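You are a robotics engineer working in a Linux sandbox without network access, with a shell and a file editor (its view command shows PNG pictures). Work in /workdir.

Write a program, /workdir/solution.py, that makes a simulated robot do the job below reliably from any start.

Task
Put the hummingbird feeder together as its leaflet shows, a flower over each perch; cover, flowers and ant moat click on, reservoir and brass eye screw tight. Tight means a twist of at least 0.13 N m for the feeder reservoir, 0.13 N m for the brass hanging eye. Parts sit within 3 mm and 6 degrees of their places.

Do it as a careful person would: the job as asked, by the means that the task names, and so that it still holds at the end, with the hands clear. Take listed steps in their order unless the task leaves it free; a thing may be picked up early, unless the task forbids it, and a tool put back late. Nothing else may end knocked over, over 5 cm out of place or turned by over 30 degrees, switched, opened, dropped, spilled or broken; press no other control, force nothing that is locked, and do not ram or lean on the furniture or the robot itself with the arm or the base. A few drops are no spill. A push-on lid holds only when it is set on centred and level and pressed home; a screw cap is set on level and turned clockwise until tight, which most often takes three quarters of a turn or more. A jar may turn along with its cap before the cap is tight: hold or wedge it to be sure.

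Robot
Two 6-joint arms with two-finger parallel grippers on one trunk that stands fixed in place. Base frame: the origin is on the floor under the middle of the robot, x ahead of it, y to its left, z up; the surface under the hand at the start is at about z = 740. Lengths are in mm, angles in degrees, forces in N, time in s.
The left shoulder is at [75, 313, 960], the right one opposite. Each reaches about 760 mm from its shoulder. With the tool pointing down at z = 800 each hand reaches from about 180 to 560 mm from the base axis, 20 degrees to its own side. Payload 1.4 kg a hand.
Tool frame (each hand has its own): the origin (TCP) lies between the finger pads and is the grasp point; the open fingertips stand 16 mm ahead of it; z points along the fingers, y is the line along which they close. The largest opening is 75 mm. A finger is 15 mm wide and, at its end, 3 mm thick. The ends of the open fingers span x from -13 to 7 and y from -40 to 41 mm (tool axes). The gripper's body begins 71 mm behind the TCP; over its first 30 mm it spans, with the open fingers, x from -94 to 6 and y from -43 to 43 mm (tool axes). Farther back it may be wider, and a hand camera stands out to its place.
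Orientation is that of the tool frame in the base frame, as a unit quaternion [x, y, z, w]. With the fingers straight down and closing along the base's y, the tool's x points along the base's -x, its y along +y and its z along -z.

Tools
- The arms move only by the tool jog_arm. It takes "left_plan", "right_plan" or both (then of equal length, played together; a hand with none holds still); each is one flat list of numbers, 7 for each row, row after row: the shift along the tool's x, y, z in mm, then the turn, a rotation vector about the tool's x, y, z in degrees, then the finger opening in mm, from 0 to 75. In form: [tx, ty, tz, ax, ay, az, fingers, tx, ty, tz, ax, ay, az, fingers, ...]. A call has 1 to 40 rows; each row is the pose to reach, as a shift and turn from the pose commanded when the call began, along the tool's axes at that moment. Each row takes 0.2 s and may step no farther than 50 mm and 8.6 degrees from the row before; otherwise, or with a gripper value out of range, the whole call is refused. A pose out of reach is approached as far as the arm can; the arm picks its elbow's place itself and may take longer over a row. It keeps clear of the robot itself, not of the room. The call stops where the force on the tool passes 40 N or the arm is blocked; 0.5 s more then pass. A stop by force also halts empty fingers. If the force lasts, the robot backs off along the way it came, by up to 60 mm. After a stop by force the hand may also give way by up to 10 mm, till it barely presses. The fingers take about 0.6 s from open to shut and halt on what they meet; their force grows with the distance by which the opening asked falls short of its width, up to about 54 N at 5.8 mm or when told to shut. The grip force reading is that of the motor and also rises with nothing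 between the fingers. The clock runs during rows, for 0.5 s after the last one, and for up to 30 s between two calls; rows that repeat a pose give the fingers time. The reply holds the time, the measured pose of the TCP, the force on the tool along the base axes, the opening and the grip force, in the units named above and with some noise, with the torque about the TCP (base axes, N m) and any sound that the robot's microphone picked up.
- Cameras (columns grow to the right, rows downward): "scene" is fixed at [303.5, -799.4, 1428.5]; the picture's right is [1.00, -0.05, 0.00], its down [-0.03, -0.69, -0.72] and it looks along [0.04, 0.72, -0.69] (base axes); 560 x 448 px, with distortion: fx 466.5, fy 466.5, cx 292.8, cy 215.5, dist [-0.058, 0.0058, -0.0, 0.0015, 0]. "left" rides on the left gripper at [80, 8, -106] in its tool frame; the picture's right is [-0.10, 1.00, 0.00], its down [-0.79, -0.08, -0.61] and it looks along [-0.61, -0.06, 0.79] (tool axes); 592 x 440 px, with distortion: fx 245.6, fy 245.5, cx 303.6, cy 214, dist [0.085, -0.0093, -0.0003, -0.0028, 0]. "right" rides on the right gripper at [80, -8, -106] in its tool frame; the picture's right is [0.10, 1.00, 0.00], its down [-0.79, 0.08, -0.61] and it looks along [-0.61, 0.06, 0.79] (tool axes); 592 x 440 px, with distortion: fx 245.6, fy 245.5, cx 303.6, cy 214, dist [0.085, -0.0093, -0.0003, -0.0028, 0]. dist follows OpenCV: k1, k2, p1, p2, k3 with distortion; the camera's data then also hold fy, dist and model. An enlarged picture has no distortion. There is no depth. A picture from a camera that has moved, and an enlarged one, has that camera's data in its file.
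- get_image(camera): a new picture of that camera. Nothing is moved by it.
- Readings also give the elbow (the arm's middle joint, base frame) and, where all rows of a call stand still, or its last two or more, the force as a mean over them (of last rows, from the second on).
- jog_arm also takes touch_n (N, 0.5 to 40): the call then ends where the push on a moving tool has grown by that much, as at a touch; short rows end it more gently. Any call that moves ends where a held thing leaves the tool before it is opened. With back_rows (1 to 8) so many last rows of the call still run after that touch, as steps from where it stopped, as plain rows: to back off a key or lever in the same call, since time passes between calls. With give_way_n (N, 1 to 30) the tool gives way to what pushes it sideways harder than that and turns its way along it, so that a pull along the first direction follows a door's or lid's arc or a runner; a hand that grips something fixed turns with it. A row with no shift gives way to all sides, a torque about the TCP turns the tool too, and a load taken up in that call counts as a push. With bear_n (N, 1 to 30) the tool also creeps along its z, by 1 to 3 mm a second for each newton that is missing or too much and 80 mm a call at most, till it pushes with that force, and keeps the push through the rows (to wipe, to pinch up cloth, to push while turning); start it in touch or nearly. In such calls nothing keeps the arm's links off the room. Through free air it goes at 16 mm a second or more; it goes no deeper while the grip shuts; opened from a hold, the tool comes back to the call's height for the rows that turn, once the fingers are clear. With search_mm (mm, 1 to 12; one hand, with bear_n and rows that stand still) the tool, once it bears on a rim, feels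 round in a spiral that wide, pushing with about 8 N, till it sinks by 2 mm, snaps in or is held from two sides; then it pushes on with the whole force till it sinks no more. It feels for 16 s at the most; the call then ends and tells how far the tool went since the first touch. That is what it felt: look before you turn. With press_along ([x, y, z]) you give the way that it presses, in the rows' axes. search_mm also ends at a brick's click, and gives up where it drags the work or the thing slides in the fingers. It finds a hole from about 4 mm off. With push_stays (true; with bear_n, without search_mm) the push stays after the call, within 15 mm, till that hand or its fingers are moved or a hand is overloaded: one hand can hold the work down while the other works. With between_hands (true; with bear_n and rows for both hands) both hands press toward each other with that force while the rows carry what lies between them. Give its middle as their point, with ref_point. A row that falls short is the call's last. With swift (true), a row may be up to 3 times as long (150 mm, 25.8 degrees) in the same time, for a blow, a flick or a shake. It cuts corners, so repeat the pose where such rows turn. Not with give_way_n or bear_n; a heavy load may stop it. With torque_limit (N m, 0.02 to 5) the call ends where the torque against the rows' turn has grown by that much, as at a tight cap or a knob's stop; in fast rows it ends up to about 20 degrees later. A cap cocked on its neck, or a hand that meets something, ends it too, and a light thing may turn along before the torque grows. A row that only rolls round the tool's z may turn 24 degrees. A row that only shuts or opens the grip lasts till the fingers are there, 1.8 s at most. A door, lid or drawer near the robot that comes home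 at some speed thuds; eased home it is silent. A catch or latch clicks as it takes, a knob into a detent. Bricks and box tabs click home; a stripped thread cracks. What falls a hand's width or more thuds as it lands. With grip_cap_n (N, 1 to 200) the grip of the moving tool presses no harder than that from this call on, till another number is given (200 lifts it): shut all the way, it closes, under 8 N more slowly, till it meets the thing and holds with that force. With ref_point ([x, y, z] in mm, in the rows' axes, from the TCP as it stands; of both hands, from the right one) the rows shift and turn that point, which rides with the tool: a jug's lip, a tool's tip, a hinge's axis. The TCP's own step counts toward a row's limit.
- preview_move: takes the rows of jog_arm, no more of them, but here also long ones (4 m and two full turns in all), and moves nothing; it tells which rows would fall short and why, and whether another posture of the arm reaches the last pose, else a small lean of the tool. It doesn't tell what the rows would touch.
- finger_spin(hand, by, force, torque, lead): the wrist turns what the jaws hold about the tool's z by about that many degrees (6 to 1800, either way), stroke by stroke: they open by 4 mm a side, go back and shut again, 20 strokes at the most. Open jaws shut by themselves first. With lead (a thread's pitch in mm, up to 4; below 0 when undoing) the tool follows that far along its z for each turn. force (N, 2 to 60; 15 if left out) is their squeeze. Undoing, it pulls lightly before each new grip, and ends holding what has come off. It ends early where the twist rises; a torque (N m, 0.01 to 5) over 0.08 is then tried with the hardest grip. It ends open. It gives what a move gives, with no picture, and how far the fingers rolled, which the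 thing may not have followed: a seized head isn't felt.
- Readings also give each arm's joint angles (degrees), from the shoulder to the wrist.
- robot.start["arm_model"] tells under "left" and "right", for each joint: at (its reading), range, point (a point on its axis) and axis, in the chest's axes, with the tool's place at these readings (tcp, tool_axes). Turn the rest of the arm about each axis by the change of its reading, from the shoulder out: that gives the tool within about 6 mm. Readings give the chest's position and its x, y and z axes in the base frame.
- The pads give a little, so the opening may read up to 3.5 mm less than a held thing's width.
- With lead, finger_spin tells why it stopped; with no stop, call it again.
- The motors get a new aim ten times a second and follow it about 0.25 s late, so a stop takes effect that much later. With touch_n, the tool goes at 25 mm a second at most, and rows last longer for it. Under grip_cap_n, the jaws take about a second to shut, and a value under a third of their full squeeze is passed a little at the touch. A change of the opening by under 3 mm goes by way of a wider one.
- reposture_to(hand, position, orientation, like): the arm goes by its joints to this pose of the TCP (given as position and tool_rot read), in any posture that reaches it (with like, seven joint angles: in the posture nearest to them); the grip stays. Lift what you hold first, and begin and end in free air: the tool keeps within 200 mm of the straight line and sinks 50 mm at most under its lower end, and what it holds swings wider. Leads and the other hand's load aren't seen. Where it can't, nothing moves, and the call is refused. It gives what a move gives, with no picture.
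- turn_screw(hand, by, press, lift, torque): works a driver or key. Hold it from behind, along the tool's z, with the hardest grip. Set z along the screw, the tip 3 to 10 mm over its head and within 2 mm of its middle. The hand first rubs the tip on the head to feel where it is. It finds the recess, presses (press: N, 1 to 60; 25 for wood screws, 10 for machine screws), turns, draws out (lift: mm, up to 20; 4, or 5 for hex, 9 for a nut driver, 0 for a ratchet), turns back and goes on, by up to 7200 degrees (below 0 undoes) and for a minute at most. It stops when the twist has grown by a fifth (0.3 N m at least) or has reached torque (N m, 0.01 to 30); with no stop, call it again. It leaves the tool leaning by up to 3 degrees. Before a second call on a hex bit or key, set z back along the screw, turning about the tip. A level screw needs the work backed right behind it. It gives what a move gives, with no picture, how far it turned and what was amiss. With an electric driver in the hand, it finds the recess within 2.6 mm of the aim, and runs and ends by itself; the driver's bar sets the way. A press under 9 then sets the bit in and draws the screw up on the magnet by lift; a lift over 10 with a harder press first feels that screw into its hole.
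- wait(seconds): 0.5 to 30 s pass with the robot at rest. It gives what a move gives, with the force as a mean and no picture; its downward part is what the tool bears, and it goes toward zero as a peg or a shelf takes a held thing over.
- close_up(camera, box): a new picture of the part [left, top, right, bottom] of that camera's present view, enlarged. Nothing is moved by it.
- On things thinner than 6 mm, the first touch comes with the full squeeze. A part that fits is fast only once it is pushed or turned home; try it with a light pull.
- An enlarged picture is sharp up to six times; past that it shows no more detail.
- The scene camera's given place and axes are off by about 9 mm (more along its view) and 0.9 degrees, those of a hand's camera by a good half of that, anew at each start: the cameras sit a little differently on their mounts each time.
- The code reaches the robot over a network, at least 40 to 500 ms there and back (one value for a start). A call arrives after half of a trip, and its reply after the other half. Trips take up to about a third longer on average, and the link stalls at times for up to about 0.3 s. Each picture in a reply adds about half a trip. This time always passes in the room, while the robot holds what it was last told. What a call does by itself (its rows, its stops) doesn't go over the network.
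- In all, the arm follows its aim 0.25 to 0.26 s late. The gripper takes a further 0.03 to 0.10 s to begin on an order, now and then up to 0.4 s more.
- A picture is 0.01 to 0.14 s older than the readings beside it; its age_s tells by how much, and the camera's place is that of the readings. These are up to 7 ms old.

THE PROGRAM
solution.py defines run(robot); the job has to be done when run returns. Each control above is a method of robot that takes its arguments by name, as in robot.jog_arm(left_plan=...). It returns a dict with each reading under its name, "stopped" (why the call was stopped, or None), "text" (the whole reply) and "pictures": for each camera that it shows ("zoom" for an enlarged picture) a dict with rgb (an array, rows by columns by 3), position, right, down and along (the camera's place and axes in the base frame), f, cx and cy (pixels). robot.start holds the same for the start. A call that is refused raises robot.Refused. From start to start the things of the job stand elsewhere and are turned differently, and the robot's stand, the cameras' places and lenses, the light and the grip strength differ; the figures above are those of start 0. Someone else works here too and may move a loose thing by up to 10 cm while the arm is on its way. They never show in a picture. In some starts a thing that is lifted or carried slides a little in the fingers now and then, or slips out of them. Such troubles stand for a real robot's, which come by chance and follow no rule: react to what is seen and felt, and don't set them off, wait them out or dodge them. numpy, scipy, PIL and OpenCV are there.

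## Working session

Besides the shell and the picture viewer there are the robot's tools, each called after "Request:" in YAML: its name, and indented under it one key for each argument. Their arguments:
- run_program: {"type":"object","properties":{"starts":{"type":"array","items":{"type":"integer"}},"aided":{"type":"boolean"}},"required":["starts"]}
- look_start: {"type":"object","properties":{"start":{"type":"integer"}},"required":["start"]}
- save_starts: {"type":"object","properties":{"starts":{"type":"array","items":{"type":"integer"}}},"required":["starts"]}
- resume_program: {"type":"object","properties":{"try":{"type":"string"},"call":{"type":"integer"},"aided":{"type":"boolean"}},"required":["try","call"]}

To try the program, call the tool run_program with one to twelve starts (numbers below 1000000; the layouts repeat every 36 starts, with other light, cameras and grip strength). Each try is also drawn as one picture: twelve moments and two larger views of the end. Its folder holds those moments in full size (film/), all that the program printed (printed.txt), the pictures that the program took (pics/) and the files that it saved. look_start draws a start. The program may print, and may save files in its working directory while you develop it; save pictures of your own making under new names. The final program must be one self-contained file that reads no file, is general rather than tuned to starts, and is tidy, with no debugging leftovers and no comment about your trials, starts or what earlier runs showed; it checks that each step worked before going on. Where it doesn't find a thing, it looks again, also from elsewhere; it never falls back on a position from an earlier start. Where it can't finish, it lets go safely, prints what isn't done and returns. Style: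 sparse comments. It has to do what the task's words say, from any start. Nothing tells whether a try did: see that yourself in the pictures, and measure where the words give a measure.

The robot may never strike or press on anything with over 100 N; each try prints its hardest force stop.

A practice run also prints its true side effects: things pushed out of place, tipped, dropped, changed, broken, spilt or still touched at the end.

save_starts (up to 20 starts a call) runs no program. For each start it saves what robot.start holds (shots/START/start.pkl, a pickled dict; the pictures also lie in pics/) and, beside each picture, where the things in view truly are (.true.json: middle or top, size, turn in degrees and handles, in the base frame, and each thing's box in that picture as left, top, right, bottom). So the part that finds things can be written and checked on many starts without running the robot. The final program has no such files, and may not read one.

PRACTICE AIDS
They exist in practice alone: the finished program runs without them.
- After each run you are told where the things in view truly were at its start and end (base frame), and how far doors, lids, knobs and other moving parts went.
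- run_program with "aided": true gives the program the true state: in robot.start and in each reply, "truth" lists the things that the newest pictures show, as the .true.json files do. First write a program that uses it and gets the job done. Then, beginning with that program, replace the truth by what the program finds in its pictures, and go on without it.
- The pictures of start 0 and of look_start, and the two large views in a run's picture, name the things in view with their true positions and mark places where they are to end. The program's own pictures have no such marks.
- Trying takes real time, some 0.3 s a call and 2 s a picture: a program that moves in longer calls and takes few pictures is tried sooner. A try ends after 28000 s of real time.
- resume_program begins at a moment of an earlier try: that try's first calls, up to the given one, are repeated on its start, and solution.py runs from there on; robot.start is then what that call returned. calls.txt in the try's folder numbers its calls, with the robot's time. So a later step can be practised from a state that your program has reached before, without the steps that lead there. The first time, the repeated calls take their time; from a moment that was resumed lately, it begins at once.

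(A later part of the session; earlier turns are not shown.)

```bash
cd /workdir && cat src/h_find.py src/d_vision.py
```

```text
# ---------------------------------------------------------------- finding things

# How each part may lie: its tilt, or for an upright part on a support the height of its origin.
RESTS = {
    "base": [np.eye(3)],
    "cover": [np.eye(3)],
    "perch": [rot_y(23), rot_y(-8) @ rot_x(180), rot_y(-90), 13.0]
             + [rot_x(side * tilt) @ rot_z(-side * 13) for side in (-1, 1) for tilt in (77, 90)],
    "flower": [np.eye(3), rot_x(180), rot_y(58), rot_y(58) @ rot_z(30), 6.5],
    "gasket": [np.eye(3)],
    "reservoir": [np.eye(3), rot_y(90)],
    "moat": [np.eye(3), rot_y(62), rot_y(80), rot_y(162)],
    "eye": [np.eye(3), rot_x(104), rot_x(-104)],
}
MAP_STEP = 4.0
MAP = np.stack(np.meshgrid(np.arange(80, 1000, MAP_STEP), np.arange(-780, 780, MAP_STEP), TABLE, indexing="ij"), -1)[:, :, 0]


def resting(kind, rest, yaw):
    """The pose of a part that lies with its middle over the origin."""
    shape = SHAPES[kind]
    R, z = (np.eye(3), rest) if np.isscalar(rest) else (rest, -(shape.shell @ rest[2]).min())
    R = rot_z(yaw) @ R
    return pose(R, np.r_[-(R @ shape.middle)[:2], TABLE + z])


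@functools.lru_cache(None)
def resting_poses(kind):
    poses = []
    for rest in RESTS[kind]:
        period = SYMMETRY[kind] if np.isscalar(rest) or abs(rest[2, 2]) > 0.999 else 360
        poses += [resting(kind, rest, yaw) for yaw in range(0, max(period, 1), 15 if SYMMETRY[kind] >= 90 else 20)]
    return np.array(poses)


@functools.lru_cache(None)
def surface_points(shape, n=4000):
    """Points spread evenly over a shape's surface."""
    A, B, C = shape.V[shape.F].transpose(1, 0, 2)
    area = np.cumsum(norm(np.cross(B - A, C - A), axis=1))
    k = np.searchsorted(area, (np.arange(n) + 0.5) / n * area[-1])
    u, v = np.sqrt(np.arange(n) * 0.754878 % 1)[:, None], (np.arange(n) * 0.569840 % 1)[:, None]
    return (A[k] * (1 - u) + B[k] * u * (1 - v) + C[k] * u * v).astype(np.float32)


def around(view, share):
    return np.ones((2 * int(view.f * share / 2) + 1,) * 2)


def blobs(view, colour, valid):
    """Masks of the patches of one colour."""
    green = view.rgb[..., 1]
    mask = likeness(view.rgb, colour) > 0.5
    if colour == "black":
        mask &= green < 0.5 * cv2.morphologyEx(green, cv2.MORPH_CLOSE, around(view, 0.15))
    mask = np.uint8(mask & valid)
    if colour == "clear":
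        mask = cv2.morphologyEx(mask & ~view.glare, cv2.MORPH_CLOSE, around(view, 0.025))
        mask = cv2.morphologyEx(mask, cv2.MORPH_OPEN, around(view, 0.025))
    count, labels, stats, _ = cv2.connectedComponentsWithStats(mask)
    return [labels == k for k in range(1, count) if stats[k, cv2.CC_STAT_AREA] > (view.f / 55) ** 2]


def shade(view, blob):
    """Whether a patch of either colour is rather brass or yellow."""
    red, green = view.rgb[..., 0], view.rgb[..., 1]
    beside = np.median(green[cv2.dilate(np.uint8(blob), around(view, 0.06)) > blob])
    brassy = 2.5 * np.log(np.median(red[blob] / green[blob])) - np.median(green[blob]) / beside > 0.1
    return "brass" if brassy else "yellow"


def match_blob(view, blob, valid, shape, poses, cells=36):
    """Poses of a shape, shifted along the table, by how well their silhouettes cover a blob, as (overlap, pose)."""
    camera, pixels = view.T[:3, 3], np.argwhere(blob)[:, ::-1]
    ray = unit(view.rays(pixels[::len(pixels) // 200 + 1]).mean(0))
    middles = poses[:, :3, :3] @ shape.middle + poses[:, :3, 3]
    far = (np.median(middles[:, 2]) - camera[2]) / min(ray[2], -0.01)
    R, cell = swing(UP, ray), 2.7 * shape.radius / cells
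    area = len(pixels) * (far * (ray @ view.T[:3, 2]) ** 1.5 / view.f / cell) ** 2
    if ray[2] > -0.3 or not 0.04 < area / cells ** 2 < 0.75:
        return []
    grid = (np.stack(np.mgrid[:cells, :cells], -1) - (cells - 1) / 2) * cell
    seen, valid = (layer > 0.5 for layer in view.lookup(camera + far * ray + grid @ R.T[:2], blob, valid))
    beyond = max(area - 1.2 * seen.sum(), 0)
    points, matches = surface_points(shape) - np.float32(shape.middle), []
    for T, middle in zip(poses, middles):
        P = points @ np.float32(T[:3, :3].T @ R)
        flat = P[:, :2] * (0.975 * far / cell / ((middle[2] - camera[2]) / ray[2] + P[:, 2:]))
        shift, step = np.zeros(2), np.zeros(2)
        for _ in range(2 if valid.all() else 4):
            shift = shift - step
            whole = np.zeros((cells, cells), bool)
            whole[tuple(np.clip(flat + np.float32(shift + cells / 2), 0, cells - 1).astype(int).T)] = True
            drawn = whole & valid
            step = grid[drawn].sum(0) / cell / max(drawn.sum(), 1)
        through = far * ray + R[:, :2] @ (shift - step) * cell
        overlap = (drawn & seen).sum() / ((drawn | seen).sum() + beyond) * (drawn.sum() / whole.sum()) ** 0.4
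        matches.append((overlap, shifted(T, camera + through * (middle[2] - camera[2]) / through[2] - middle)))
    return sorted(matches, key=lambda match: -match[0])


def unhidden(view, things):
    """The pixels of a view that show neither the hand, the leaflet's print, a held part nor the feeder."""
    hidden = np.zeros(view.size[::-1], np.uint8)
    for thing in things:
        if thing.hand or thing.parent or thing.kind == "base" and thing.examined:
            P = apply(inv(view.T) @ thing.T, thing.shape.shell)
            if (P[:, 2] > 0.4 * norm(P, axis=1)).all():
                grown = 2 * int(3 * view.f / P[:, 2].mean()) + 1
                hidden |= cv2.dilate(view.silhouette(thing.shape, thing.T), np.ones((grown, grown)))
        if thing.kind == "leaflet":
            y, z = np.mgrid[-218:219:10.9, 2:340:10]
            P = apply(inv(view.T) @ thing.T @ pose(rot_y(36)), np.c_[0 * y.ravel(), y.ravel(), z.ravel()])
            pixels = view.pixels(P[P[:, 2] > 0.45 * norm(P, axis=1)])
            if len(pixels):
                cv2.fillConvexPoly(hidden, cv2.convexHull(pixels.astype(np.int32)), 1)
    return view.open & (hidden == 0)


def presence(view, shape, T, valid):
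    """The share of a shape that the view can show, and how much of that has the shape's colour."""
    P = apply(inv(view.T) @ T, surface_points(shape)[::17])
    pixels, shown = view.pixels(P), P[:, 2] > 0.5 * norm(P, axis=1)
    for screen, _ in view.screens[len(view.hand):]:
        shown &= ~covered(screen, P, 0.0)
    pixels = pixels[view.inside(pixels) & shown].round().astype(int)
    pixels = pixels[valid[pixels[:, 1], pixels[:, 0]]]
    colour = likeness(view.rgb[pixels[:, 1], pixels[:, 0]], shape.colour)
    return len(pixels) / len(P), np.sum(colour > 0.5) / max(len(pixels), 1)


def turned_to_holes(view, T):
    """The cover's pose, turned about its axis until its holes lie on those of the view."""
    turns = np.arange(-45, 45, 0.5)
    rings = np.array([[apply(quarter, circle(radius, 12.5, 41, 12)) for quarter in QUARTERS] for radius in (3.9, 6.3)])
    points = carried(T @ spins(2, turns), rings.reshape(-1, 3))
    *rgb, shown = view.lookup(points, *np.moveaxis(view.rgb, 2, 0), view.open)
    inside, outside = np.moveaxis(np.stack(rgb, -1).reshape(len(turns), 2, 4, 12, 3), 1, 0)
    contrast = norm(inside - outside, axis=-1) / (norm(outside, axis=-1) + 20) * shown.reshape(-1, 2, 4, 12).min(1)
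    match = np.sqrt(np.percentile(contrast, 30, axis=2)).sum(1)
    DEV.match = match  # dev
    return T @ pose(rot_z(turns[np.argmax(sum(np.roll(match, k) for k in range(-2, 3)))]))


def best_cover(view, members, T, reach):
    """The pose on the table near T at which the (shape, pose) members of a group best cover their colours."""
    maps = {colour: (likeness(view.rgb, colour) - 0.4) * view.open for colour in {shape.colour for shape, _ in members}}
    steps = np.array(list(itertools.product(np.linspace(-1, 1, 11), np.linspace(-1, 1, 11), np.linspace(-1, 1, 9))))
    for shift, turn in ((reach, 40), (reach / 5, 10), (reach / 20, 3)):
        poses = shifted(T @ spins(2, steps[:, 2] * turn), steps * (shift, shift, 0))
        score = sum(view.lookup(carried(poses @ place, surface_points(shape, int(shape.radius ** 2 / 20) + 10)),
                                maps[shape.colour])[0].sum(1) for shape, place in members)
        T = poses[np.argmax(score)]
    return T


def alike(one, other):
    return KEYS[one.shape.colour][0] == KEYS[other.shape.colour][0]


def detect(views, kinds, things, table):
    """The parts of these kinds that the views show, the surest first, as (weight, Thing)."""
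    found, valids = [], [unhidden(view, things) for view in views]
    for view, valid in zip(views, valids):
        for colour in {SHAPES[kind].colour for kind in kinds}:
            for blob, kind in itertools.product(blobs(view, colour, valid), SHAPES):
                if SHAPES[kind].colour == colour:
                    matches = match_blob(view, blob, valid, SHAPES[kind], resting_poses(kind))
                    doubt = 0.25 * (colour in ("brass", "yellow") and shade(view, blob) != colour)
                    by_rest = {round(T[2, 3]): (overlap - doubt, Thing(kind, T), view) for overlap, T in matches[::-1]}
                    found += [entry for entry in by_rest.values() if entry[0] > max(0.33, matches[0][0] - doubt - 0.2)]
    groups = []
    for overlap, thing, view in sorted(found, key=lambda entry: -entry[0]):
        for first, votes in groups:
            if (first.kind == thing.kind and abs(first.T[2, 3] - thing.T[2, 3]) < 0.5
                    and norm(first.middle - thing.middle) < 14 + thing.shape.radius / 8):
                votes.setdefault(view, overlap)
                break
        else:
            groups.append((thing, {view: overlap}))
    ranked = []
    for thing, votes in groups:
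        if table is None or table.margin(thing.middle) > -10:
            others = [presence(view, thing.shape, thing.T, valid) for view, valid in zip(views, valids)
                      if view not in votes and norm(view.T[:3, 3] - thing.middle) < 600]
            doubts = sum(shown > 0.8 and colour < 0.05 for shown, colour in others)
            usual = abs(thing.T[2, 3] - resting_poses(thing.kind)[0, 2, 3]) < 0.5
            weight = sum((overlap - 0.3) ** 2 for overlap in votes.values()) * (len(votes) / (len(votes) + doubts)) ** 2
            ranked.append((weight * (1 if usual else 0.6), thing))
    kept = []
    for weight, thing in sorted(ranked, key=lambda entry: -entry[0]):
        if not any(alike(other, thing)
                   and norm(other.middle - thing.middle) < max(other.shape.radius, thing.shape.radius) for _, other in kept):
            kept.append((weight, thing))
    return [entry for entry in kept if entry[1].kind in kinds]


class Table:
    """The table top as the views show it, and the things on it that are not parts."""

    def __init__(self, views):
        def mosaic(colour, height):
            layers = np.array([view.lookup(MAP + UP * height, likeness(view.rgb, colour) * view.open, view.open)
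                               for view in views])
            return layers[:, 0].max(0), layers[:, 0].sum(0) / (layers[:, 1].sum(0) + 0.05)

        free = cv2.morphologyEx(np.uint8(mosaic("table", 0)[0] > 0.6), cv2.MORPH_OPEN, np.ones((5, 5)))
        _, labels, stats, _ = cv2.connectedComponentsWithStats(free)
        if len(stats) < 2:
            raise Trouble("the table is not in view")
        self.edges = ConvexHull(MAP[labels == 1 + np.argmax(stats[1:, cv2.CC_STAT_AREA])][:, :2]).equations
        top = self.margin(MAP) > 0
        wood = mosaic("wood", 14)[1] * top
        board = best_place(wood, lambda x, y: np.maximum(np.abs(x) - 125, np.abs(y) - 75), range(0, 180, 2))
        wood = wood * (Thing("board", board).distance(MAP + UP) > 12)
        stand = best_place(wood, lambda x, y: np.hypot(x, y) - 36, [0])
        leaflet = best_place(mosaic("paper", 0)[1] * (MAP[..., 0] > 500),
                             lambda x, y: np.where(x < 30, np.maximum(-x, np.abs(y) - 212), 99), range(-24, 25, 2))
        self.things = [Thing("board", board), Thing("stand", stand), Thing("leaflet", leaflet)]
        DEV.maps = free, wood  # dev

    def margin(self, points):
        return -(points[..., :2] @ self.edges[:, :2].T + self.edges[:, 2]).max(-1)


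def best_place(layer, distance, yaws):
    """The pose at which a figure, given by the distance from its outline, best matches a map."""
    grid, best = np.stack(np.mgrid[-60:61, -60:61], -1) * MAP_STEP, (-np.inf, None)
    for yaw in yaws:
        d = distance(*np.moveaxis(grid @ rot_z(yaw)[:2, :2], -1, 0))
        kernel = np.clip(-d / 2, -1, 1) * (d < 20) * np.where(d < -20, 0.3, 1)
        score = cv2.filter2D(np.float32(layer - 0.35), -1, np.float32(kernel))
        at = np.unravel_index(np.argmax(score), score.shape)
        best = max(best, (score[at], yaw, at))
    return pose(rot_z(best[1]), MAP[best[2]])


# ---------------------------------------------------------------- pictures

# Pixel centres lie at whole numbers, and a coloured edge is found this many pixels inside the true one.
PIXEL_ORIGIN, EDGE_BIAS = -0.5, 0.25
TABLE_COLOUR = np.array([1.14, 1.0, 0.74])
# For each colour: a mix of red, green and blue that the table lacks, and its least share of the brightness.
KEYS = {
    "red": ((1.0, -1.55, 0.55), 0.22),
    "green": ((-1.0, 1.55, -0.55), 0.22),
    "yellow": ((0.0, 0.62, -1.0), 0.2),
    "brass": ((0.0, 0.62, -1.0), 0.18),
    "clear": ((-0.65, 0.0, 1.0), 0.045),
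    "black": ((-0.33, -0.34, -0.33), 0.0),
    "dark": ((-0.6, -0.4, 0.0), 0.0),
}
# The range of log(blue / green), and the most of log(red / green).
BLUENESS = {"paper": (-0.23, 0.2, 0.3), "table": (-0.46, -0.23, 0.3), "wood": (-0.9, -0.47, 0.55)}


def soft(x):
    return np.clip(0.5 + 0.5 * x, 0, 1)


def likeness(rgb, colour):
    """How much the pixels look like a colour, from 0 to 1."""
    r, g, b = rgb[..., 0], rgb[..., 1], rgb[..., 2]
    bright = (r + g + b) / 3 + 4
    if colour in BLUENESS:
        blue, red = np.log((b + 1) / (g + 1)), np.log((r + 1) / (g + 1))
        low, high, reddest = BLUENESS[colour]
        return soft(np.minimum(np.minimum(blue - low, high - blue), reddest - red) / 0.04) * (bright > 55)
    if colour == "black":
        return soft(np.log(80 / bright) / 0.4) * soft((0.5 - np.abs(np.log((r + 3) / (g + 3)) - 0.25)) / 0.15)
    if colour == "dark":
        return soft(np.log(85 / bright) / 0.7)
    mix, least = KEYS[colour]
    p = soft(((mix[0] * r + mix[1] * g + mix[2] * b) / bright - least) / (0.06 if colour == "clear" else 0.09))
    if colour in ("yellow", "brass"):
        p = p * soft((2.3 - r / (g + 2)) / 0.2)
    return p


class View:
    """A picture and the pose T of the camera that took it."""

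    def __init__(self, picture, balance=1.0):
        self.rgb = cv2.GaussianBlur(picture["rgb"].astype(np.float32), (0, 0), 0.7) * np.float32(balance)
        self.glare = picture["rgb"].max(2) > 248
        self.size = np.array(self.rgb.shape[1::-1])
        self.f = picture["f"]
        self.scale = np.array([self.f, picture.get("fy", self.f)])
        self.centre = np.array([picture["cx"], picture["cy"]]) + PIXEL_ORIGIN
        self.dist = np.array(picture.get("dist", np.zeros(5)), float)
        axes = np.array([picture["right"], picture["down"], picture["along"]], float).T
        self.T = pose(Rotation.from_matrix(axes).as_matrix(), picture["position"])
        self.screens, self.hand = [], []

    def open(self):
        """The pixels that the hand does not hide."""
        hidden = np.zeros(self.size[::-1], np.uint8)
        for shape, T in self.hand:
            hidden |= self.silhouette(shape, self.T @ T)
        return cv2.dilate(hidden, np.ones((2 * int(self.f / 90) + 1,) * 2)) == 0

    def hide(self, shape, T, spare):
        """Notes a shape that may hide others, give or take spare mm."""
        self.screens.append((shape.screen(inv(self.T) @ T), spare))

    def unhide(self):
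        """Forgets all that may hide things but the hand."""
        self.screens = [(shape.screen(T), spare) for (shape, T), spare in zip(self.hand, (0.8, 2.0))]

    def pixels(self, points):
        """Pixels of points in the camera's frame."""
        x, y = (points[..., :2] / np.maximum(points[..., 2:], 1.0)).T
        k1, k2, p1, p2, _ = self.dist
        r2 = np.minimum(x * x + y * y, 4.0)
        radial = 1 + k1 * r2 + k2 * r2 * r2
        return np.array([x * radial + 2 * p1 * x * y + p2 * (r2 + 2 * x * x),
                         y * radial + 2 * p2 * x * y + p1 * (r2 + 2 * y * y)]).T * self.scale + self.centre

    def project(self, points):
        return self.pixels(apply(inv(self.T), points))

    def inside(self, pixels, border=0):
        return ((pixels >= border) & (pixels <= self.size - 1 - border)).all(-1)

    def rays(self, pixels):
        x = (np.asarray(pixels, float).reshape(-1, 1, 2) - self.centre) / self.scale
        x = cv2.undistortPoints(x, np.eye(3), self.dist)[:, 0]
        return unit(np.c_[x, np.ones(len(x))]) @ self.T[:3, :3].T

    def on_level(self, pixels, z):
        rays = self.rays(pixels)
        return self.T[:3, 3] + rays * (z - self.T[2, 3]) / np.minimum(rays[:, 2:], -1e-3)

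    def sample(self, pixels):
        u = np.asarray(pixels, np.float32)
        return cv2.remap(self.rgb, u[..., 0], u[..., 1], cv2.INTER_LINEAR, borderMode=cv2.BORDER_REPLICATE)

    def lookup(self, points, *layers):
        """The values of pixel maps at a grid of points; 0 outside the picture."""
        P = apply(inv(self.T), points.reshape(-1, 3))
        u = np.where(P[:, 2:] > 0.4 * norm(P, axis=1)[:, None], self.pixels(P), -9)
        u = u.astype(np.float32).reshape(*points.shape[:2], 2)
        return [cv2.remap(layer.astype(np.float32), u[..., 0], u[..., 1], cv2.INTER_LINEAR) for layer in layers]

    def silhouette(self, shape, T, shrink=1):
        mask = np.zeros(self.size[::-1] // shrink, np.uint8)
        corners = np.round((self.project(apply(T, shape.V)) + 0.5) * 16 / shrink - 8).clip(-1e5, 1e5)
        facing = np.sum(shape.N * (shape.V[shape.F[:, 0]] - apply(inv(T), self.T[:3, 3])), 1) < 0
        for triangle in corners.astype(np.int32)[shape.F[facing]]:
            cv2.fillConvexPoly(mask, triangle, 1, shift=4)
        return mask


class Outline:
    """The edges of a shape that a view should show, sampled as points on the shape."""

    def __init__(self, view, shape, T, spacing=5.0):
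        self.view, self.colour = view, shape.colour
        C = inv(view.T) @ T
        P, across, (rim, grazing, line), (edge, along) = shape.edges(C, spacing / view.f)
        normal = unit(view.pixels(P + 0.01 * across) - view.pixels(P))
        step = across * norm(P, axis=1)[:, None] / view.f
        screen = shape.screen(C)
        keep = np.flatnonzero(P[:, 2] > 10)
        keep = keep[~covered(screen, P[keep], 0.7)]
        self.whole = max(len(keep), 1)
        keep = keep[view.inside(view.pixels(P[keep]), 3)]
        for other, spare in view.screens:
            for side in (-1, 1):
                clear = P[keep] + side * (spare * across[keep] + 2 * step[keep])
                keep = keep[~covered(other, clear, -6.0)]
        self.points, self.normal = apply(inv(C), P[keep]), normal[keep]
        self.edge, self.along = edge[keep], along[keep]  # dev
        outer = rim[keep] & ~covered(screen, P[keep] + 2.5 * step[keep])
        # A wall seen at a glancing angle mirrors the table, so the colour may end at either of its edges.
        self.outer = outer | (grazing[keep] & ~rim[keep])
        self.stripe = line[keep] & (shape.colour == "clear")
        self.worth = np.where(outer & ~grazing[keep] | self.stripe, 1.0, 0.35)

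    def search(self, T, reach, inner):
        """Finds the picture's edge near each point; returns its pixel and how clear it is."""
        view = self.view
        at = view.project(apply(T, self.points))
        step = max(0.7, reach / 14)
        offsets = np.arange(-int(reach / step) - 4, int(reach / step) + 5) * step
        line = at[:, None] + offsets[:, None] * self.normal[:, None]
        tangent = self.normal[:, None, ::-1] * (1.3, -1.3)
        rgb = (view.sample(line) + view.sample(line + tangent) + view.sample(line - tangent)) / 3
        like, key, bright = likeness(rgb, self.colour), rgb @ np.float32(KEYS[self.colour][0]), rgb.mean(2) + 12
        level = (bright[:, :-6] + bright[:, 6:]) / 2
        drop = (key[:, 2:-4] - key[:, 4:-2]) / level
        score = np.clip(drop, 0, None) * np.clip(like[:, :-6] - like[:, 6:], 0, 1) * self.outer[:, None] * 6
        if self.colour == "clear":
            red = (rgb[..., 0] - rgb[..., 1]) / bright
            ridge = red[:, 3:-3] - np.maximum(red[:, :-6], red[:, 6:])
            score = np.where(self.stripe[:, None], 5 * np.clip(ridge, 0, None), 2.5 * score)
        if inner:
            change = norm(rgb[:, 2:-4] - rgb[:, 4:-2], axis=2) / level
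            plain = 2 * change * np.maximum(like[:, :-6], like[:, 6:] * ~self.outer[:, None])
            score = np.where((score.max(1) > 0.25)[:, None], score, np.minimum(plain, 0.25 + 0.1 * plain))
        offsets = offsets[3:-3]
        k = 1 + np.argmax((np.sqrt(score) * np.exp(-0.5 * (offsets / reach) ** 2))[:, 1:-1], 1)
        a, b, c = (score[np.arange(len(k)), k + d] for d in (-1, 0, 1))
        fine = np.clip(0.5 * (a - c) / np.minimum(a - 2 * b + c, -1e-6), -1, 1)
        out = offsets[k] + fine * step + EDGE_BIAS * self.outer
        return at + out[:, None] * self.normal, np.clip((b - 0.06) / 0.4, 0, 1)

    def misfit(self, T, found):
        """Each point's distance from its edge in pixels, and its change with a nudge of T."""
        view, world = self.view, apply(T, self.points)
        P = apply(inv(view.T), world)
        at = view.pixels(P)
        slope = np.stack([np.sum((view.pixels(P + 0.01 * d) - at) * self.normal, 1) * 100
                          for d in view.T[:3, :3]], 1)
        return (np.sum((found - at) * self.normal, 1),
                np.c_[slope, np.radians(np.cross(world - T[:3, 3], slope))])


class Fit:
    """A shape's pose T, how well it is known (info), and the share of its edges that agree (score)."""

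    def __init__(self, T, info=np.zeros((6, 6)), score=0.0, shown=0.0):
        self.T, self.info, self.score, self.shown = T, info, score, shown

    def blend(self, T, spread):
        """The pose that best agrees with the fit and with T, which is known to within spread."""
        prior = np.diag(1.0 / np.square(spread))
        return nudged(self.T, np.linalg.solve(self.info + prior, prior @ gap(self.T, T)))


def fit(views, shapes, T, reach=4.0, slack=(8, 8, 8, 10, 10, 10), rounds=7):
    """Moves a shape until its edges lie on those of the views; slack is how far off T may be.

    A glossy rim makes a part look thinner or thicker, so the outline may also swell by some tenths of a mm.
    """
    prior, anchor, swell = np.diag(1.0 / np.square(np.r_[slack, 0.2])), T, 0.0
    for n in range(rounds):
        late = n >= rounds - 3
        matches = []
        for view, shape in zip(views, shapes if isinstance(shapes, list) else [shapes] * len(views)):
            per_mm = view.f / norm(T[:3, 3] - view.T[:3, 3])
            pixels = max(2.5, per_mm * max(0.55, reach * 0.55 ** max(n - 1, 0)))
            outline = Outline(view, shape, T, np.clip(shape.radius * per_mm / (40 if late else 16), 1.5, 12))
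            if len(outline.points) > 5:
                matches.append((outline, per_mm, pixels / 3) + outline.search(T, pixels, late))
        if not matches:
            return Fit(T)
        for _ in range(3):
            info, pull = np.zeros((7, 7)), np.zeros(7)
            agree = seen = whole = 0
            for outline, per_mm, spread, found, clear in matches:
                error, slope = outline.misfit(T, found)
                error, slope = error - swell * per_mm * outline.outer, np.c_[slope, per_mm * outline.outer]
                worth = outline.worth
                weight = np.sqrt(worth) * clear / (1 + (error / spread) ** 2) ** 2 / spread ** 2 * min(1, 40 / len(error))
                info += slope.T @ (slope * weight[:, None])
                pull += slope.T @ (error * weight)
                agree += worth @ ((np.abs(error) < max(1.6, 0.3 * per_mm)) & (clear > 0.25))
                seen += worth.sum()
                whole += worth.sum() * outline.whole / len(error)
            step = np.linalg.solve(info + prior, pull + prior @ np.r_[gap(T, anchor), -swell])
            T, swell = nudged(T, step[:6]), swell + step[6]
    info = info[:6, :6] - np.outer(info[6, :6], info[6, :6]) / (info[6, 6] + prior[6, 6])
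    return Fit(T, info, agree / seen, seen / whole)
```

```bash
cd /workdir && cat exp/devmod.py && cat exp/show.py exp/calls.py exp/trace.py && for r in runs/045_*; do echo $r; grep TROUBLE $r/say.txt | cut -c1-170; done
```

```text
exec(open('/workdir/exp/dev.py').read())
import sys,re
# show.py run from to [pattern-to-drop]
d=sys.argv[1]; a=int(sys.argv[2]); b=int(sys.argv[3]); drop=sys.argv[4] if len(sys.argv)>4 else 'guess|found|fit locate|mount|errors'
for l in open('/workdir/runs/%s/say.txt'%d):
    m=re.match(r'\[(\d+) ',l)
    if m and a<=int(m.group(1))<=b and not re.search(drop,l):
        l=re.sub(r'^\[(\d+) \d+s \d+c\]',r'\1',l.rstrip()); l=l.replace('np.float64','').replace('array','').replace('score ','').replace('shown ','')
        l=re.sub(r'(?<=\d\.\d)\d(?=[^\[]*\])','',l); l=re.sub(r' +',' ',l).replace('[ ','[').replace(' ]',']')
        print(l[:200])
import sys; sys.path.insert(0,'/workdir/exp')
from devmod import *
d=sys.argv[1]; a,b=int(sys.argv[2]),int(sys.argv[3]); n=int(sys.argv[4]) if len(sys.argv)>4 else 0
for name,k,r in load_log('runs/'+d):
    if name=='note': continue
    n+=1
    if a<=n<=b:
        h=k.get('hand') or k.get('camera') or ('left' if 'left_plan' in k else 'right')
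        print(n,name,h,DEV.text(r)[:260],*([r[h+'_position'],np.array(r[h+'_joint angles'])[JOINTS],'F',r[h+'_wrist_force'],'M',r[h+'_ft_torque'],r[h+'_width']] if h+'_position' in r else []))
import sys; sys.path.insert(0,'/workdir/exp')
from devmod import *
# trace.py RUN n0 [from to]: true places of fitted perches and flowers against the base
run=sys.argv[1]; n=int(sys.argv[2]); a,b=(int(sys.argv[3]),int(sys.argv[4])) if len(sys.argv)>3 else (0,99999); last={}; base=None
for name,k,r in load_log('/workdir/runs/'+run):
    if name=='note': continue
    n+=1
    if not r.get('pictures') or not a<=n<=b: continue
    for t in r.get('truth',[]):
        if t['name']=='feeder base': base=t
    if base is None: continue
    out=[]
    for t in r.get('truth',[]):
        kd=NAMES[t['name']]; d=np.array(t['centre'])-base['centre']; rr=norm(d[:2])
        if kd in('perch','flower','cover') and rr<150:
            ang=heading(d)-base['yaw']; key=(kd,int(round(ang/90))%4 if kd!='cover' else 0)
            v=np.array([rr,d[2],wrap(ang,90) if kd!='cover' else wrap(t['yaw']-base['yaw'],90)])
            if key not in last or np.abs(last[key]-v).max()>1.9: last[key]=v; out.append('%s%d r%.0f z%.0f a%.0f'%(kd[:3],key[1],*v))
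    if out: print(n,base['centre'],base['yaw'],' | '.join(out))
runs/045_start0
[382 420s 60c] TROUBLE the perch did not find its hole enter:121 < fit_part:138 < step:344 < assemble:369
[536 636s 144c] TROUBLE the perch could not be taken fetch:138 < fit_part:135 < step:344 < assemble:369
[587 705s 172c] TROUBLE the perch is not where it was locate:135 < sight:86 < fetch:127 < fit_part:135 < step:344 < assemble:369
[634 774s 203c] TROUBLE the perch is not where it was locate:135 < sight:86 < fetch:127 < fit_part:135 < step:344 < assemble:369
[705 924s 301c] TROUBLE the perch could not be taken fetch:138 < fit_part:135 < step:344 < assemble:369
runs/045_start10
[170 184s 44c] TROUBLE no hand can get there easiest:84 < viewpoint:94 < visit:59 < examine:165 < fetch:122 < fit_part:135
[233 269s 77c] TROUBLE no hand can get there easiest:84 < viewpoint:94 < visit:59 < examine:165 < fetch:122 < fit_part:135
[308 365s 114c] TROUBLE the perch is not on its seat check_fit:171 < fit_part:159 < step:344 < assemble:369
[382 466s 156c] TROUBLE no hand can get there easiest:84 < viewpoint:94 < visit:59 < examine:165 < fetch:122 < fit_part:135
[420 504s 188c] TROUBLE no hand can get there easiest:84 < viewpoint:94 < visit:59 < examine:165 < fetch:122 < fit_part:135
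runs/045_start11
[285 364s 70c] TROUBLE the perch is not where it was locate:135 < sight:86 < fetch:127 < fit_part:135 < step:344 < assemble:369
[393 521s 122c] TROUBLE the perch is not where it was locate:135 < sight:86 < fetch:127 < fit_part:135 < step:344 < assemble:369
[534 722s 177c] TROUBLE the right arm fell short steer:135 < jump:106 < travel:50 < fetch:125 < fit_part:135 < step:344
[635 858s 213c] TROUBLE the perch is not where it was locate:135 < sight:86 < fetch:127 < fit_part:135 < step:344 < assemble:369
[686 957s 265c] TROUBLE the perch is not where it was locate:135 < sight:86 < fetch:127 < fit_part:135 < step:344 < assemble:369
runs/045_start12
[156 171s 40c] TROUBLE the base is not where it was locate:135 < sight:86 < enter:102 < fit_part:138 < step:344 < assemble:369
[766 854s 155c] TROUBLE the gasket is not where it was locate:135 < sight:86 < take:35 < fetch:131 < fit_part:135 < step:344
[810 917s 181c] TROUBLE the gasket is not where it was locate:135 < examine:166 < fetch:122 < fit_part:135 < step:344 < assemble:369
[888 1015s 216c] TROUBLE the reservoir is not where it was locate:135 < examine:166 < fetch:122 < fit_part:135 < step:344 < assemble:369
[930 1071s 238c] TROUBLE the reservoir is not where it was locate:135 < examine:166 < fetch:122 < fit_part:135 < step:344 < assemble:369
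runs/045_start16
[383 424s 73c] TROUBLE the flower is not where it was locate:135 < examine:166 < fetch:122 < fit_part:135 < step:344 < assemble:369
[839 985s 166c] TROUBLE the left arm did not get there jump:109 < travel:50 < press:183 < secure:203 < step:338 < assemble:369
[1082 1322s 216c] TROUBLE no hand can get there easiest:84 < press:181 < step:343 < assemble:369
[1122 1365s 228c] TROUBLE no hand can get there easiest:84 < press:181 < step:343 < assemble:369
[1162 1410s 241c] TROUBLE no hand can get there easiest:84 < press:181 < step:343 < assemble:369
runs/045_start17
[432 486s 103c] TROUBLE no way was found to take the perch plan:114 < fetch:123 < fit_part:135 < step:344 < assemble:369
[502 596s 149c] TROUBLE no way was found to take the perch plan:114 < fetch:123 < fit_part:135 < step:344 < assemble:369
[1017 1206s 272c] TROUBLE the base is not where it was locate:135 < sight:86 < tighten:307 < fit_part:154 < step:344 < assemble:369
runs/045_start2
[251 318s 79c] TROUBLE the perch slipped out of the fingers call:38 < steer:126 < follow:147 < glide:159 < take:58 < fetch:131
[1110 1407s 241c] TROUBLE the right arm fell short steer:135 < rest:212 < grip:209 < tighten:298 < step:343 < assemble:369
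runs/045_start3
[264 357s 67c] TROUBLE the left arm fell short steer:135 < jump:106 < travel:50 < fetch:125 < fit_part:135 < step:344
[382 554s 139c] TROUBLE the right arm fell short steer:135 < jump:106 < travel:50 < fetch:125 < fit_part:135 < step:344
[465 711s 214c] TROUBLE the perch could not be taken fetch:138 < fit_part:135 < step:344 < assemble:369
[527 819s 275c] TROUBLE no way was found to take the perch plan:114 < fetch:123 < fit_part:135 < step:344 < assemble:369
[590 934s 309c] TROUBLE no hand can get there easiest:84 < viewpoint:94 < visit:59 < examine:165 < fetch:122 < fit_part:135
runs/045_start4
[277 419s 63c] TROUBLE out of the right arm's reach follow:142 < glide:159 < land:67 < enter:111 < fit_part:138 < step:344
[278 420s 63c] TROUBLE out of the right arm's reach follow:142 < glide:159 < clear_hands:352 < assemble:365
[279 422s 63c] TROUBLE out of the right arm's reach follow:142 < glide:159 < clear_hands:352 < assemble:365
[280 423s 63c] TROUBLE out of the right arm's reach follow:142 < glide:159 < clear_hands:352 < assemble:365
[281 425s 63c] TROUBLE out of the right arm's reach follow:142 < glide:159 < clear_hands:352 < assemble:365
runs/045_start5
[109 172s 41c] TROUBLE the reservoir is not where it was locate:135 < examine:166 < fetch:122 < move_base:168 < arrange:332 < step:340
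[206 328s 84c] TROUBLE the reservoir could not be taken fetch:138 < move_base:168 < arrange:332 < step:340 < assemble:369
[634 1004s 186c] TROUBLE the flower slipped out of the fingers call:38 < jump:100 < travel:50 < set_down:86 < set_aside:150 < fetch:135
[679 1091s 220c] TROUBLE the flower is not where it was locate:135 < examine:166 < fetch:122 < fit_part:135 < step:344 < assemble:369
[845 1370s 299c] TROUBLE no way was found to take the flower plan:114 < fetch:123 < fit_part:135 < step:344 < assemble:369
runs/045_start6
[414 570s 102c] TROUBLE the flower is not where it was locate:135 < examine:166 < fetch:122 < fit_part:135 < step:344 < assemble:369
runs/045_start7
[276 369s 57c] TROUBLE the perch is not on its seat check_fit:171 < fit_part:159 < step:344 < assemble:369
[396 623s 175c] TROUBLE the perch could not be taken fetch:138 < fit_part:135 < step:344 < assemble:369
[472 778s 247c] TROUBLE the perch could not be taken fetch:138 < fit_part:135 < step:344 < assemble:369
[548 991s 375c] TROUBLE the perch is not where it was locate:135 < sight:86 < fetch:127 < fit_part:135 < step:344 < assemble:369
[1017 1668s 474c] TROUBLE the flower did not find its hole enter:121 < fit_part:138 < step:344 < assemble:369
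```

```bash
cd /workdir && cat exp/dev.py; ls runs/045_start0 | head -30; ls runs/045_start0/dbg | head -20; ls runs/045_start0/dbg | wc -l; df -h /workdir | tail -1
```

```text
import os; os.environ['OPENBLAS_NUM_THREADS']='1'
import sys,pickle,time,glob,json
sys.path.insert(0,'/workdir/exp'); sys.path.insert(0,'/workdir')
PIXEL_ORIGIN=-0.5; EDGE_BIAS=0.25
class _Dev:
    n=0; t=0; f=None; truth={}
    def log(s,name,k,r):
        s.n+=1; s.t=r.get('time',s.t)
        if s.f is None: s.f=open('log.pkl','wb')
        if r.get('heard'): s.say('HEARD',r['heard'])
        if r.get('pictures'):
            for t in r.get('truth',[]): s.seen[t['name'],tuple(t['centre'])]=thing_of(t)
        q=dict(r); q['pictures']={c:{a:b for a,b in p.items() if a!='rgb'} for c,p in r.get('pictures',{}).items()}
        pickle.dump((name,k,q),s.f); s.f.flush()
    def note(s,tag,**k):
        if s.f: pickle.dump(('note',tag,k),s.f); s.f.flush()
    def settle(s,arm,i,miss): s.note('settle',i=i,miss=miss,q=arm.q,aim=arm.aim,hand=arm.hand)
    def text(s,r): return ' | '.join(l for l in r['text'].split('\n') if not l.startswith(('left_','right_','chest','time','right joints','left joints')))
    quiet=False
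    def route(s,arm,spare,ends,n):
        if spare<0 or ends<5: s.say('route',arm.hand,'spare %.1f ends %.1f stops %d'%(spare,ends,n))
    def fit(s,view,shape,T0,found,tag,quiet=False):
        if not (quiet or s.quiet): s.say('fit',tag,'score %.2f shown %.2f'%(found.score,found.shown),gap(T0,found.T))
        os.makedirs('dbg',exist_ok=True); cv2.imwrite('dbg/%03d_%s.jpg'%(view.call,tag.replace(' ','_')),draw(view,shape,found.T,txt='%d %s %.2f'%(view.call,tag,found.score)))
    def view(s,v): v.call=s.n; s.note('view',call=s.n,T=v.T,bent=v.bent,hand=v.arm.hand,tool=v.arm.T,width=v.arm.width)
    def save(s,cell,name='state'):
        r=cell.robot; cell.robot=None; cs=[a.call for a in cell.arms]
        for a in cell.arms: a.call=None
        pickle.dump((s.n,cell),open('%s_%d.pkl'%(name,s.n),'wb')); cell.robot=r
        for a,c in zip(cell.arms,cs): a.call=c
    def load(s,robot,f):
        s.n,cell=pickle.load(open('/workdir/runs/'+f,'rb')); cell.robot=robot
        for a in cell.arms: a.call=cell.call; a.__dict__.setdefault('failures',[])
        for t in cell.things: t.__dict__.setdefault('looks',0)
        return cell
    out=None
    def say(s,*a): print('[%d %.0fs %.0fc]'%(s.n,s.t,time.process_time()),*a,file=s.out or sys.stdout,flush=True)
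    def plan(s,part,p,via): s.say('plan',part.kind,part.middle.round(),'tilt %.0f'%angle_between(part.T[:3,2],UP),'cost %.1f'%p.cost,p.arm.hand,'lean',p.grasp.lean,'w',p.grasp.width,'open',p.opening,'tool %.0f > %.0f'%(angle_between((part.T@p.grasp.T)[:3,2],-UP),angle_between((p.goal@p.grasp.T)[:3,2],-UP)),'VIA %s'%p.goal[:2,3].round() if via else '')
    def survey(s,c):
        out=[]
        for t in c.things:
            u=[x for x in s.seen.values() if x.kind==t.kind]
            if u and not t.parent: m=lambda x: x.middle if x.shape else x.T[:3,3]; out.append('%s %.0f'%(t.kind[:3],min(norm(m(t)-m(x)) for x in u)))
        s.say('survey errors',' '.join(out)); s.save(c)
    def trouble(s,c,t):
        import traceback; s.say('TROUBLE',t,' < '.join('%s:%d'%(x.name,x.lineno) for x in traceback.extract_tb(t.__traceback__)[::-1][:6])); s.save(c)
    seen={}
DEV=_Dev()
for _f in sorted(glob.glob('/workdir/src/*.py')): exec(compile(open(_f).read(),_f,'exec'))
cv2.setNumThreads(1); np.set_printoptions(precision=2,suppress=True,linewidth=170)
def draw(view,shape,T,im=None,txt='',gain=1.25):
    if im is None: im=np.clip(view.rgb[:,:,::-1]*gain,0,255).astype(np.uint8).copy()
    o=Outline(view,shape,T,5)
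    for u,ou in zip(view.project(apply(T,o.points)),o.outer): cv2.circle(im,(int(u[0]*8+.5),int(u[1]*8+.5)),11,(255,0,0) if ou else (255,255,0),-1,cv2.LINE_AA,3)
    if txt: cv2.putText(im,txt,(4,28),0,0.9,(255,255,255),2)
    return im
NAMES={'feeder base':'base','feeder cover':'cover','perch':'perch','feeder flower':'flower','rubber gasket':'gasket','ant moat':'moat','brass hanging eye':'eye','feeder reservoir':'reservoir','drying board':'board','bottle stand':'stand','feeder leaflet':'leaflet'}
def thing_of(t):
    k=NAMES[t['name']]; c=np.array(t['centre']); R=rot_z(t['yaw'])
    if k=='leaflet': R=rot_z(t['yaw']+90); return Thing(k,pose(R,np.r_[c[:2]-96*R[:2,0],TABLE]))
    if k not in SHAPES: return Thing(k,pose(R,np.r_[c[:2],TABLE]))
    if k=='perch': R=R@rot_y(23)
    if k=='flower': R=R@rot_z(30)
    return Thing(k,pose(R,c-R@SHAPES[k].middle))
def load_log(d):
    L=[]
    with open(d+'/log.pkl','rb') as f:
        while True:
            try: L.append(pickle.load(f))
            except Exception: return L
def guarded(f):
    def run(robot):
        DEV.out=open('say.txt','w'); DEV.pry=4*(int(robot.start['left_position'][0]*10)%3==0); DEV.say('pry',DEV.pry)
        try: f(robot)
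        except Exception as e:
            import traceback; DEV.say('CRASH',repr(e),' < '.join('%s:%d'%(x.name,x.lineno) for x in traceback.extract_tb(e.__traceback__)[::-1][:7]))
        DEV.say('end'); print('end',DEV.n,'calls %.0f s, cpu %.0f'%(DEV.t,time.process_time()))
    return run
def truth(c,arm,*kinds):
    r=c.call('get_image',camera=arm.hand)
    DEV.say('truth',[(NAMES[t['name']],t['centre'],t['yaw'],t.get('tilt')) for t in r['truth'] if NAMES[t['name']] in kinds])
def kinds(c,k): return [t for t in c.things if t.kind==k]
def load_views(d,n0=0):
    """call number -> (View as given, log record) for a run; n0 = calls repeated before it"""
    from PIL import Image
    files=sorted([f for f in glob.glob('/workdir/runs/'+d+'/pics/*.png') if not os.path.basename(f).startswith('000')],key=lambda f:int(os.path.basename(f).split('_')[0]))
    out={}; n=n0; i=0
    for name,k,r in load_log('/workdir/runs/'+d):
        if name=='note': continue
        n+=1
        for cam,p in r.get('pictures',{}).items():
            out[n]=(files[i],p,r); i+=1
    return out
def view_of(rec,balance=1.0):
    from PIL import Image
    return View(dict(rec[1],rgb=np.array(Image.open(rec[0]).convert('RGB'))),balance)
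calls.txt
dbg
film
film.png
log.pkl
pics
printed.txt
say.txt
solution.py
state_112.pkl
state_152.pkl
state_382.pkl
state_432.pkl
state_505.pkl
state_536.pkl
state_575.pkl
state_587.pkl
state_626.pkl
state_634.pkl
state_673.pkl
state_705.pkl
state_74.pkl
049_locate_base.jpg
052_locate_base.jpg
055_locate_base.jpg
058_locate_base.jpg
061_locate_base.jpg
065_locate_base.jpg
068_locate_base.jpg
071_locate_base.jpg
074_locate_base.jpg
078_locate_cover.jpg
081_cover.jpg
084_cover.jpg
087_at.jpg
090_held_cover.jpg
093_held_cover.jpg
094_base.jpg
099_base.jpg
111_base.jpg
111_holes.jpg
112_seated_cover.jpg
130
/dev/vda        252G  8.0G   74G  10% /
```

```bash
cd /workdir && python3 exp/show.py 045_start0 40 460 'guess|found|fit locate|mount|errors|settle|fit track|route'
```

```text
74 base stays 25.2
74 ===== cover
78 plan cover [401. 258. 756.] tilt 0 cost 1.1 left lean 0 w 42 open 64 tool 0 > 0
81 fit cover 0.98 0.98 [0.4 0.5 -0.9 -0.0 -0.3 0.1]
84 fit cover 0.95 0.95 [0.2 -0.5 -0.3 0. -0.2 -0.1]
86 at grasp [0.2 0.4 0.2 0.6 -0.1 -0.2]
88 gripped 40.0 of 42.0
90 fit held cover 0.97 0.87 [-1.4 -0.4 0. 0.0 0.0 0.4]
93 fit held cover 0.95 0.87 [0.1 -0.0 -0.1 0.0 0.2 0.1]
94 fit base 0.90 0.14 [-0.1 0.7 0.1 0.3 -0.7 0.1]
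99 fit base 0.94 0.28 [0.6 -0.5 0.4 0.1 -0.2 0.0]
104 peck cover [0. 0.] rise -0.0 [0.9 -0.4 2.1] [0.3 -0.0 -0.0] [-0.7 0.4 -5.0] F [0.8 -0.1 0.1]
105 down [-0.8 0.5 -0.0 -0.0 -0.1 -0.1] [0.1 -0.7 1.9]
106 HEARD snap
106 push 5 [-1.6 1.0 -1.7 0.0 -0.0 -0.1] [0.6 0.3 5.6] 1
111 fit base 0.97 0.99 [-1.0 0.9 -0.6 -0.2 0.0 0.2]
111 fit holes 0.99 0.99 [-0.0 -0.0 -0.0 -0.0 -0.0 0.1]
111 cover turn 1.7
112 fit seated cover 0.98 0.99 [-0.0 -0.0 -0.2 -0.2 -0.0 0.0]
112 shows cover 1.00 1.00
112 ===== perch
116 plan perch [324. -77. 747.] tilt 23 cost 4.1 right lean 0 w 14 open 36 tool 23 > 0
120 fit perch 0.99 1.00 [-1.0 -0.1 -0.6 0.5 0.1 0.3]
124 fit perch 0.98 1.00 [0.2 0.5 0.6 0.2 -0.0 0.0]
127 at grasp [-0.3 -0.1 -1.0 0.0 0.6 0.0]
129 gripped 12.6 of 14.0
131 fit held perch 0.96 0.79 [-0.0 0.6 -0.4 -1.1 0.7 0.9]
134 fit held perch 0.94 0.79 [-0.3 -0.0 0.1 0.2 -0.7 0.0]
135 fit base 0.84 0.62 [-2.2 0.1 -0.9 -1.1 0.1 0.3]
139 fit base 0.82 0.56 [-0.6 -0.4 0.4 -0.8 -0.0 -0.0]
144 peck perch [0. 0.] rise -0.0 [2. 1.5 5.0] [0.8 0.5 0.9] [-0.9 -0.9 -4.2] F [-2.5 -1.9 1.4]
145 down [-0.5 -0.7 1.6 -0.1 0.4 0.1] [0.6 0.1 1.2]
146 push 2 [-1.3 -1.3 -0.8 -0.2 0.6 0.1] [1.4 1.1 4.6] 0
151 fit base 0.80 0.73 [1.3 -1.8 -1.3 -0.0 -0. -0.6]
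152 fit seated perch 1.00 0.87 [-0.1 -2.3 2.5 3.6 -2.8 -0.3]
152 shows perch 0.85 0.78
152 ===== perch
156 plan perch [310. -256. 747.] tilt 23 cost 8.8 right lean -30 w 14 open 36 tool 7 > 30
159 fit perch 0.99 1.00 [-0.6 -2.3 0.0 -0.1 0.4 0.2]
162 fit perch 1.00 1.00 [0.1 0.1 0.0 -0.1 0.0 0.0]
164 at grasp [0. 0.5 0.1 0.4 0.3 -0.1]
166 gripped 12.8 of 14.0
168 fit held perch 0.93 0.64 [-1.0 0.0 -0.1 -0.0 -0.0 -0.6]
171 fit held perch 0.85 0.63 [-0.1 -0.0 -0.2 0.2 0.3 0.1]
172 fit base 0.84 0.51 [-0.6 -1.5 0.9 0.7 -0.2 -0.0]
175 fit base 0.78 0.60 [-1.4 1.7 0.0 0.7 0.1 -0.4]
179 peck perch [0. 0.] rise 0.0 [1.2 1.2 5.4] [0.8 0.9 3.9] [0.1 0.4 1.5] [0.2 0.4 1.2] F [-1.4 -1. 3.6]
191 peck perch [-1.2 0.] rise -0.6 [-0.9 1.2 2.7] [-1.3 0.9 1.6] [-1.2 0.9 1.3] F [-3.9 -3.1 3.]
195 hold 0.72, other 0.69
195 fit held perch 0.72 0.38 [0.5 0.3 -0.1 -0.1 0.2 -0.3]
204 peck perch [-2. 0.] rise -0.6 [-1.2 0.5 3.1] [-2.0 -0.1 0.9] [-2.1 -0.1 0.7] F [-1.7 -1.8 2.4]
213 peck perch [-1. -0.2] rise -0.4 [0.2 0.5 3.4] [-0.2 0.2 1.9] [-0.2 0.1 1.8] F [-1.7 -0.9 3.]
220 peck perch [3.2 -0.2] rise -0.4 [4.6 1.1 5.2] [3.9 0.4 1.7] [3.9 0.5 1.6] F [-2.8 -1.4 3.6]
224 hold 0.69, other 0.69
224 fit held perch 0.69 0.50 [0.2 0.2 0.0 0.5 0.5 0.4]
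232 peck perch [-3.2 0.5] rise -1.9 [-1.2 1.9 0.6] [-1.2 1.9 0.3] F [-0.7 -1.7 2.4]
243 peck perch [-3.2 0.5] rise -1.9 [-2.7 0.8 0.9] [-3. 0.6 0.4] F [-1.1 -0.9 2.1]
255 peck perch [-4. 0.5] rise -2.0 [-3.7 1.1 1.4] [-4.0 0.9 0.6] [-4.3 0.7 0.3] F [-0.8 1. 2.3]
259 hold 0.60, other 0.78
259 fit held perch 0.78 0.32 [-1.6 0.3 0.7 0.4 2.7 0.5]
267 peck perch [-3.5 -0.2] rise -1.9 [-2.8 0.0 2.4] [-3.2 -0.3 1.4] [-3.4 -0.4 0.3] [-3.8 -0.7 -0.1] F [-1.2 -1.8 2.8]
279 peck perch [-4.7 0.2] rise -1.7 [-3.1 1.3 1.7] [-3.5 1.0 0.6] [-3.5 0.9 0.4] F [-1.3 -0.9 3.]
290 peck perch [-5. 0.2] rise -1.7 [-4.2 0.3 0.6] [-4.3 0.2 0.5] F [-1.4 -0.9 2.4]
294 fit held perch 0.76 0.35 [-0.0 0.1 0.2 0.5 0.5 0.2]
303 peck perch [-4.2 -1.2] rise -1.7 [-1.9 1.9 2.8] [-2.4 1.5 1.2] [-2.7 1.3 0.6] F [-0.9 -0.3 2.9]
314 peck perch [-4.2 -1.2] rise -1.7 [-4.0 -1.0 1.8] [-4.2 -1.2 1.3] F [-1.8 -0.6 0.3]
326 peck perch [-6. -0.2] rise -1.7 [-4.9 -0.1 2.0] [-5.2 -0.4 1.1] [-5.3 -0.4 0.4] F [-3.3 -3.5 2.4]
330 hold 0.72, other 0.83
330 fit held perch 0.83 0.30 [-2.2 0.3 1.6 0.1 2.8 0.3]
331 fit base 0.87 0.61 [-3. 0.3 0.8 0.1 0.0 -0.9]
341 peck perch [0. 0.] rise -0.0 [2.9 2.2 5.3] [2.3 1.7 2.8] [1.8 1.4 1.7] [1.6 1.2 0.6] [1.6 1.2 0.5] F [-0.1 -1.2 3.3]
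352 peck perch [-0.5 0.] rise -0.4 [0.7 0.7 1.6] [0.5 0.6 1.0] F [0.1 -1. 2.]
364 peck perch [-1. 0.] rise -0.9 [-0.0 0.4 2.0] [-0.3 0.1 1.0] [-0.6 -0.0 0.7] F [0.3 -0.1 1.2]
368 hold 0.64, other 0.67
368 fit held perch 0.64 0.32 [-0.0 0.1 -0.0 0.0 0.2 -0.0]
379 peck perch [-1.7 0.2] rise -1.1 [-1.3 0.8 1.7] [-1.6 0.6 0.9] [-1.8 0.4 -0.0] [-1.2 0.8 -1.0] [-1.2 0.7 -1.3] F [1.5 0.4 5.3]
382 TROUBLE the perch did not find its hole enter:121 < fit_part:138 < step:344 < assemble:369
388 fit held perch 0.91 0.64 [2.4 -0.0 -0.6 -0.3 -3.3 0.1]
391 set down perch [320. -140.] [-2.5 -2.2 -0.4 -0.2 0.3 0.0] [0.7 -0.3 6.2]
431 fit base 0.84 0.97 [-0.0 -0.1 0.4 0.2 0.0 -0.0]
432 shows perch 0.68 0.00
432 shows perch 0.85 0.00
432 shows perch 0.83 0.00
432 shows perch 0.76 0.85
432 shows flower 0.68 0.00
432 shows flower 0.75 0.00
432 shows flower 0.75 0.00
432 shows flower 0.75 0.00
432 shows gasket 0.32 0.00
432 fit seated reservoir 0.01 0.93 [0.4 -0.3 0.5 0.2 0.2 0.]
432 shows reservoir 0.93 0.01
432 move base [390. 150.] 22.4 for 28.9 []
432 plan base [453. 14. 767.] tilt 0 cost 1.1 left lean 0 w 42 open 64 tool 0 > 0
435 fit base 0.99 0.92 [-3.2 -0.2 -1.5 0.2 -0.1 -0.4]
438 fit base 0.98 0.91 [0.1 -1.2 -0.6 0.0 -0.1 -0.0]
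443 at grasp [-0.0 0.2 0.5 -0.5 0.9 -0.0]
445 gripped 40.1 of 42.0
447 fit held base 0.97 0.84 [0.1 -0.5 -0.3 0.2 0.1 -0.0]
450 fit held base 0.95 0.84 [0.0 0.0 0.0 -0.0 0.0 -0.1]
452 set down base [390. 150.] [-3.0 -0.0 -0.2 -0.0 0.6 -0.] [-0.3 1.3 5.8]
458 ===== perch
```

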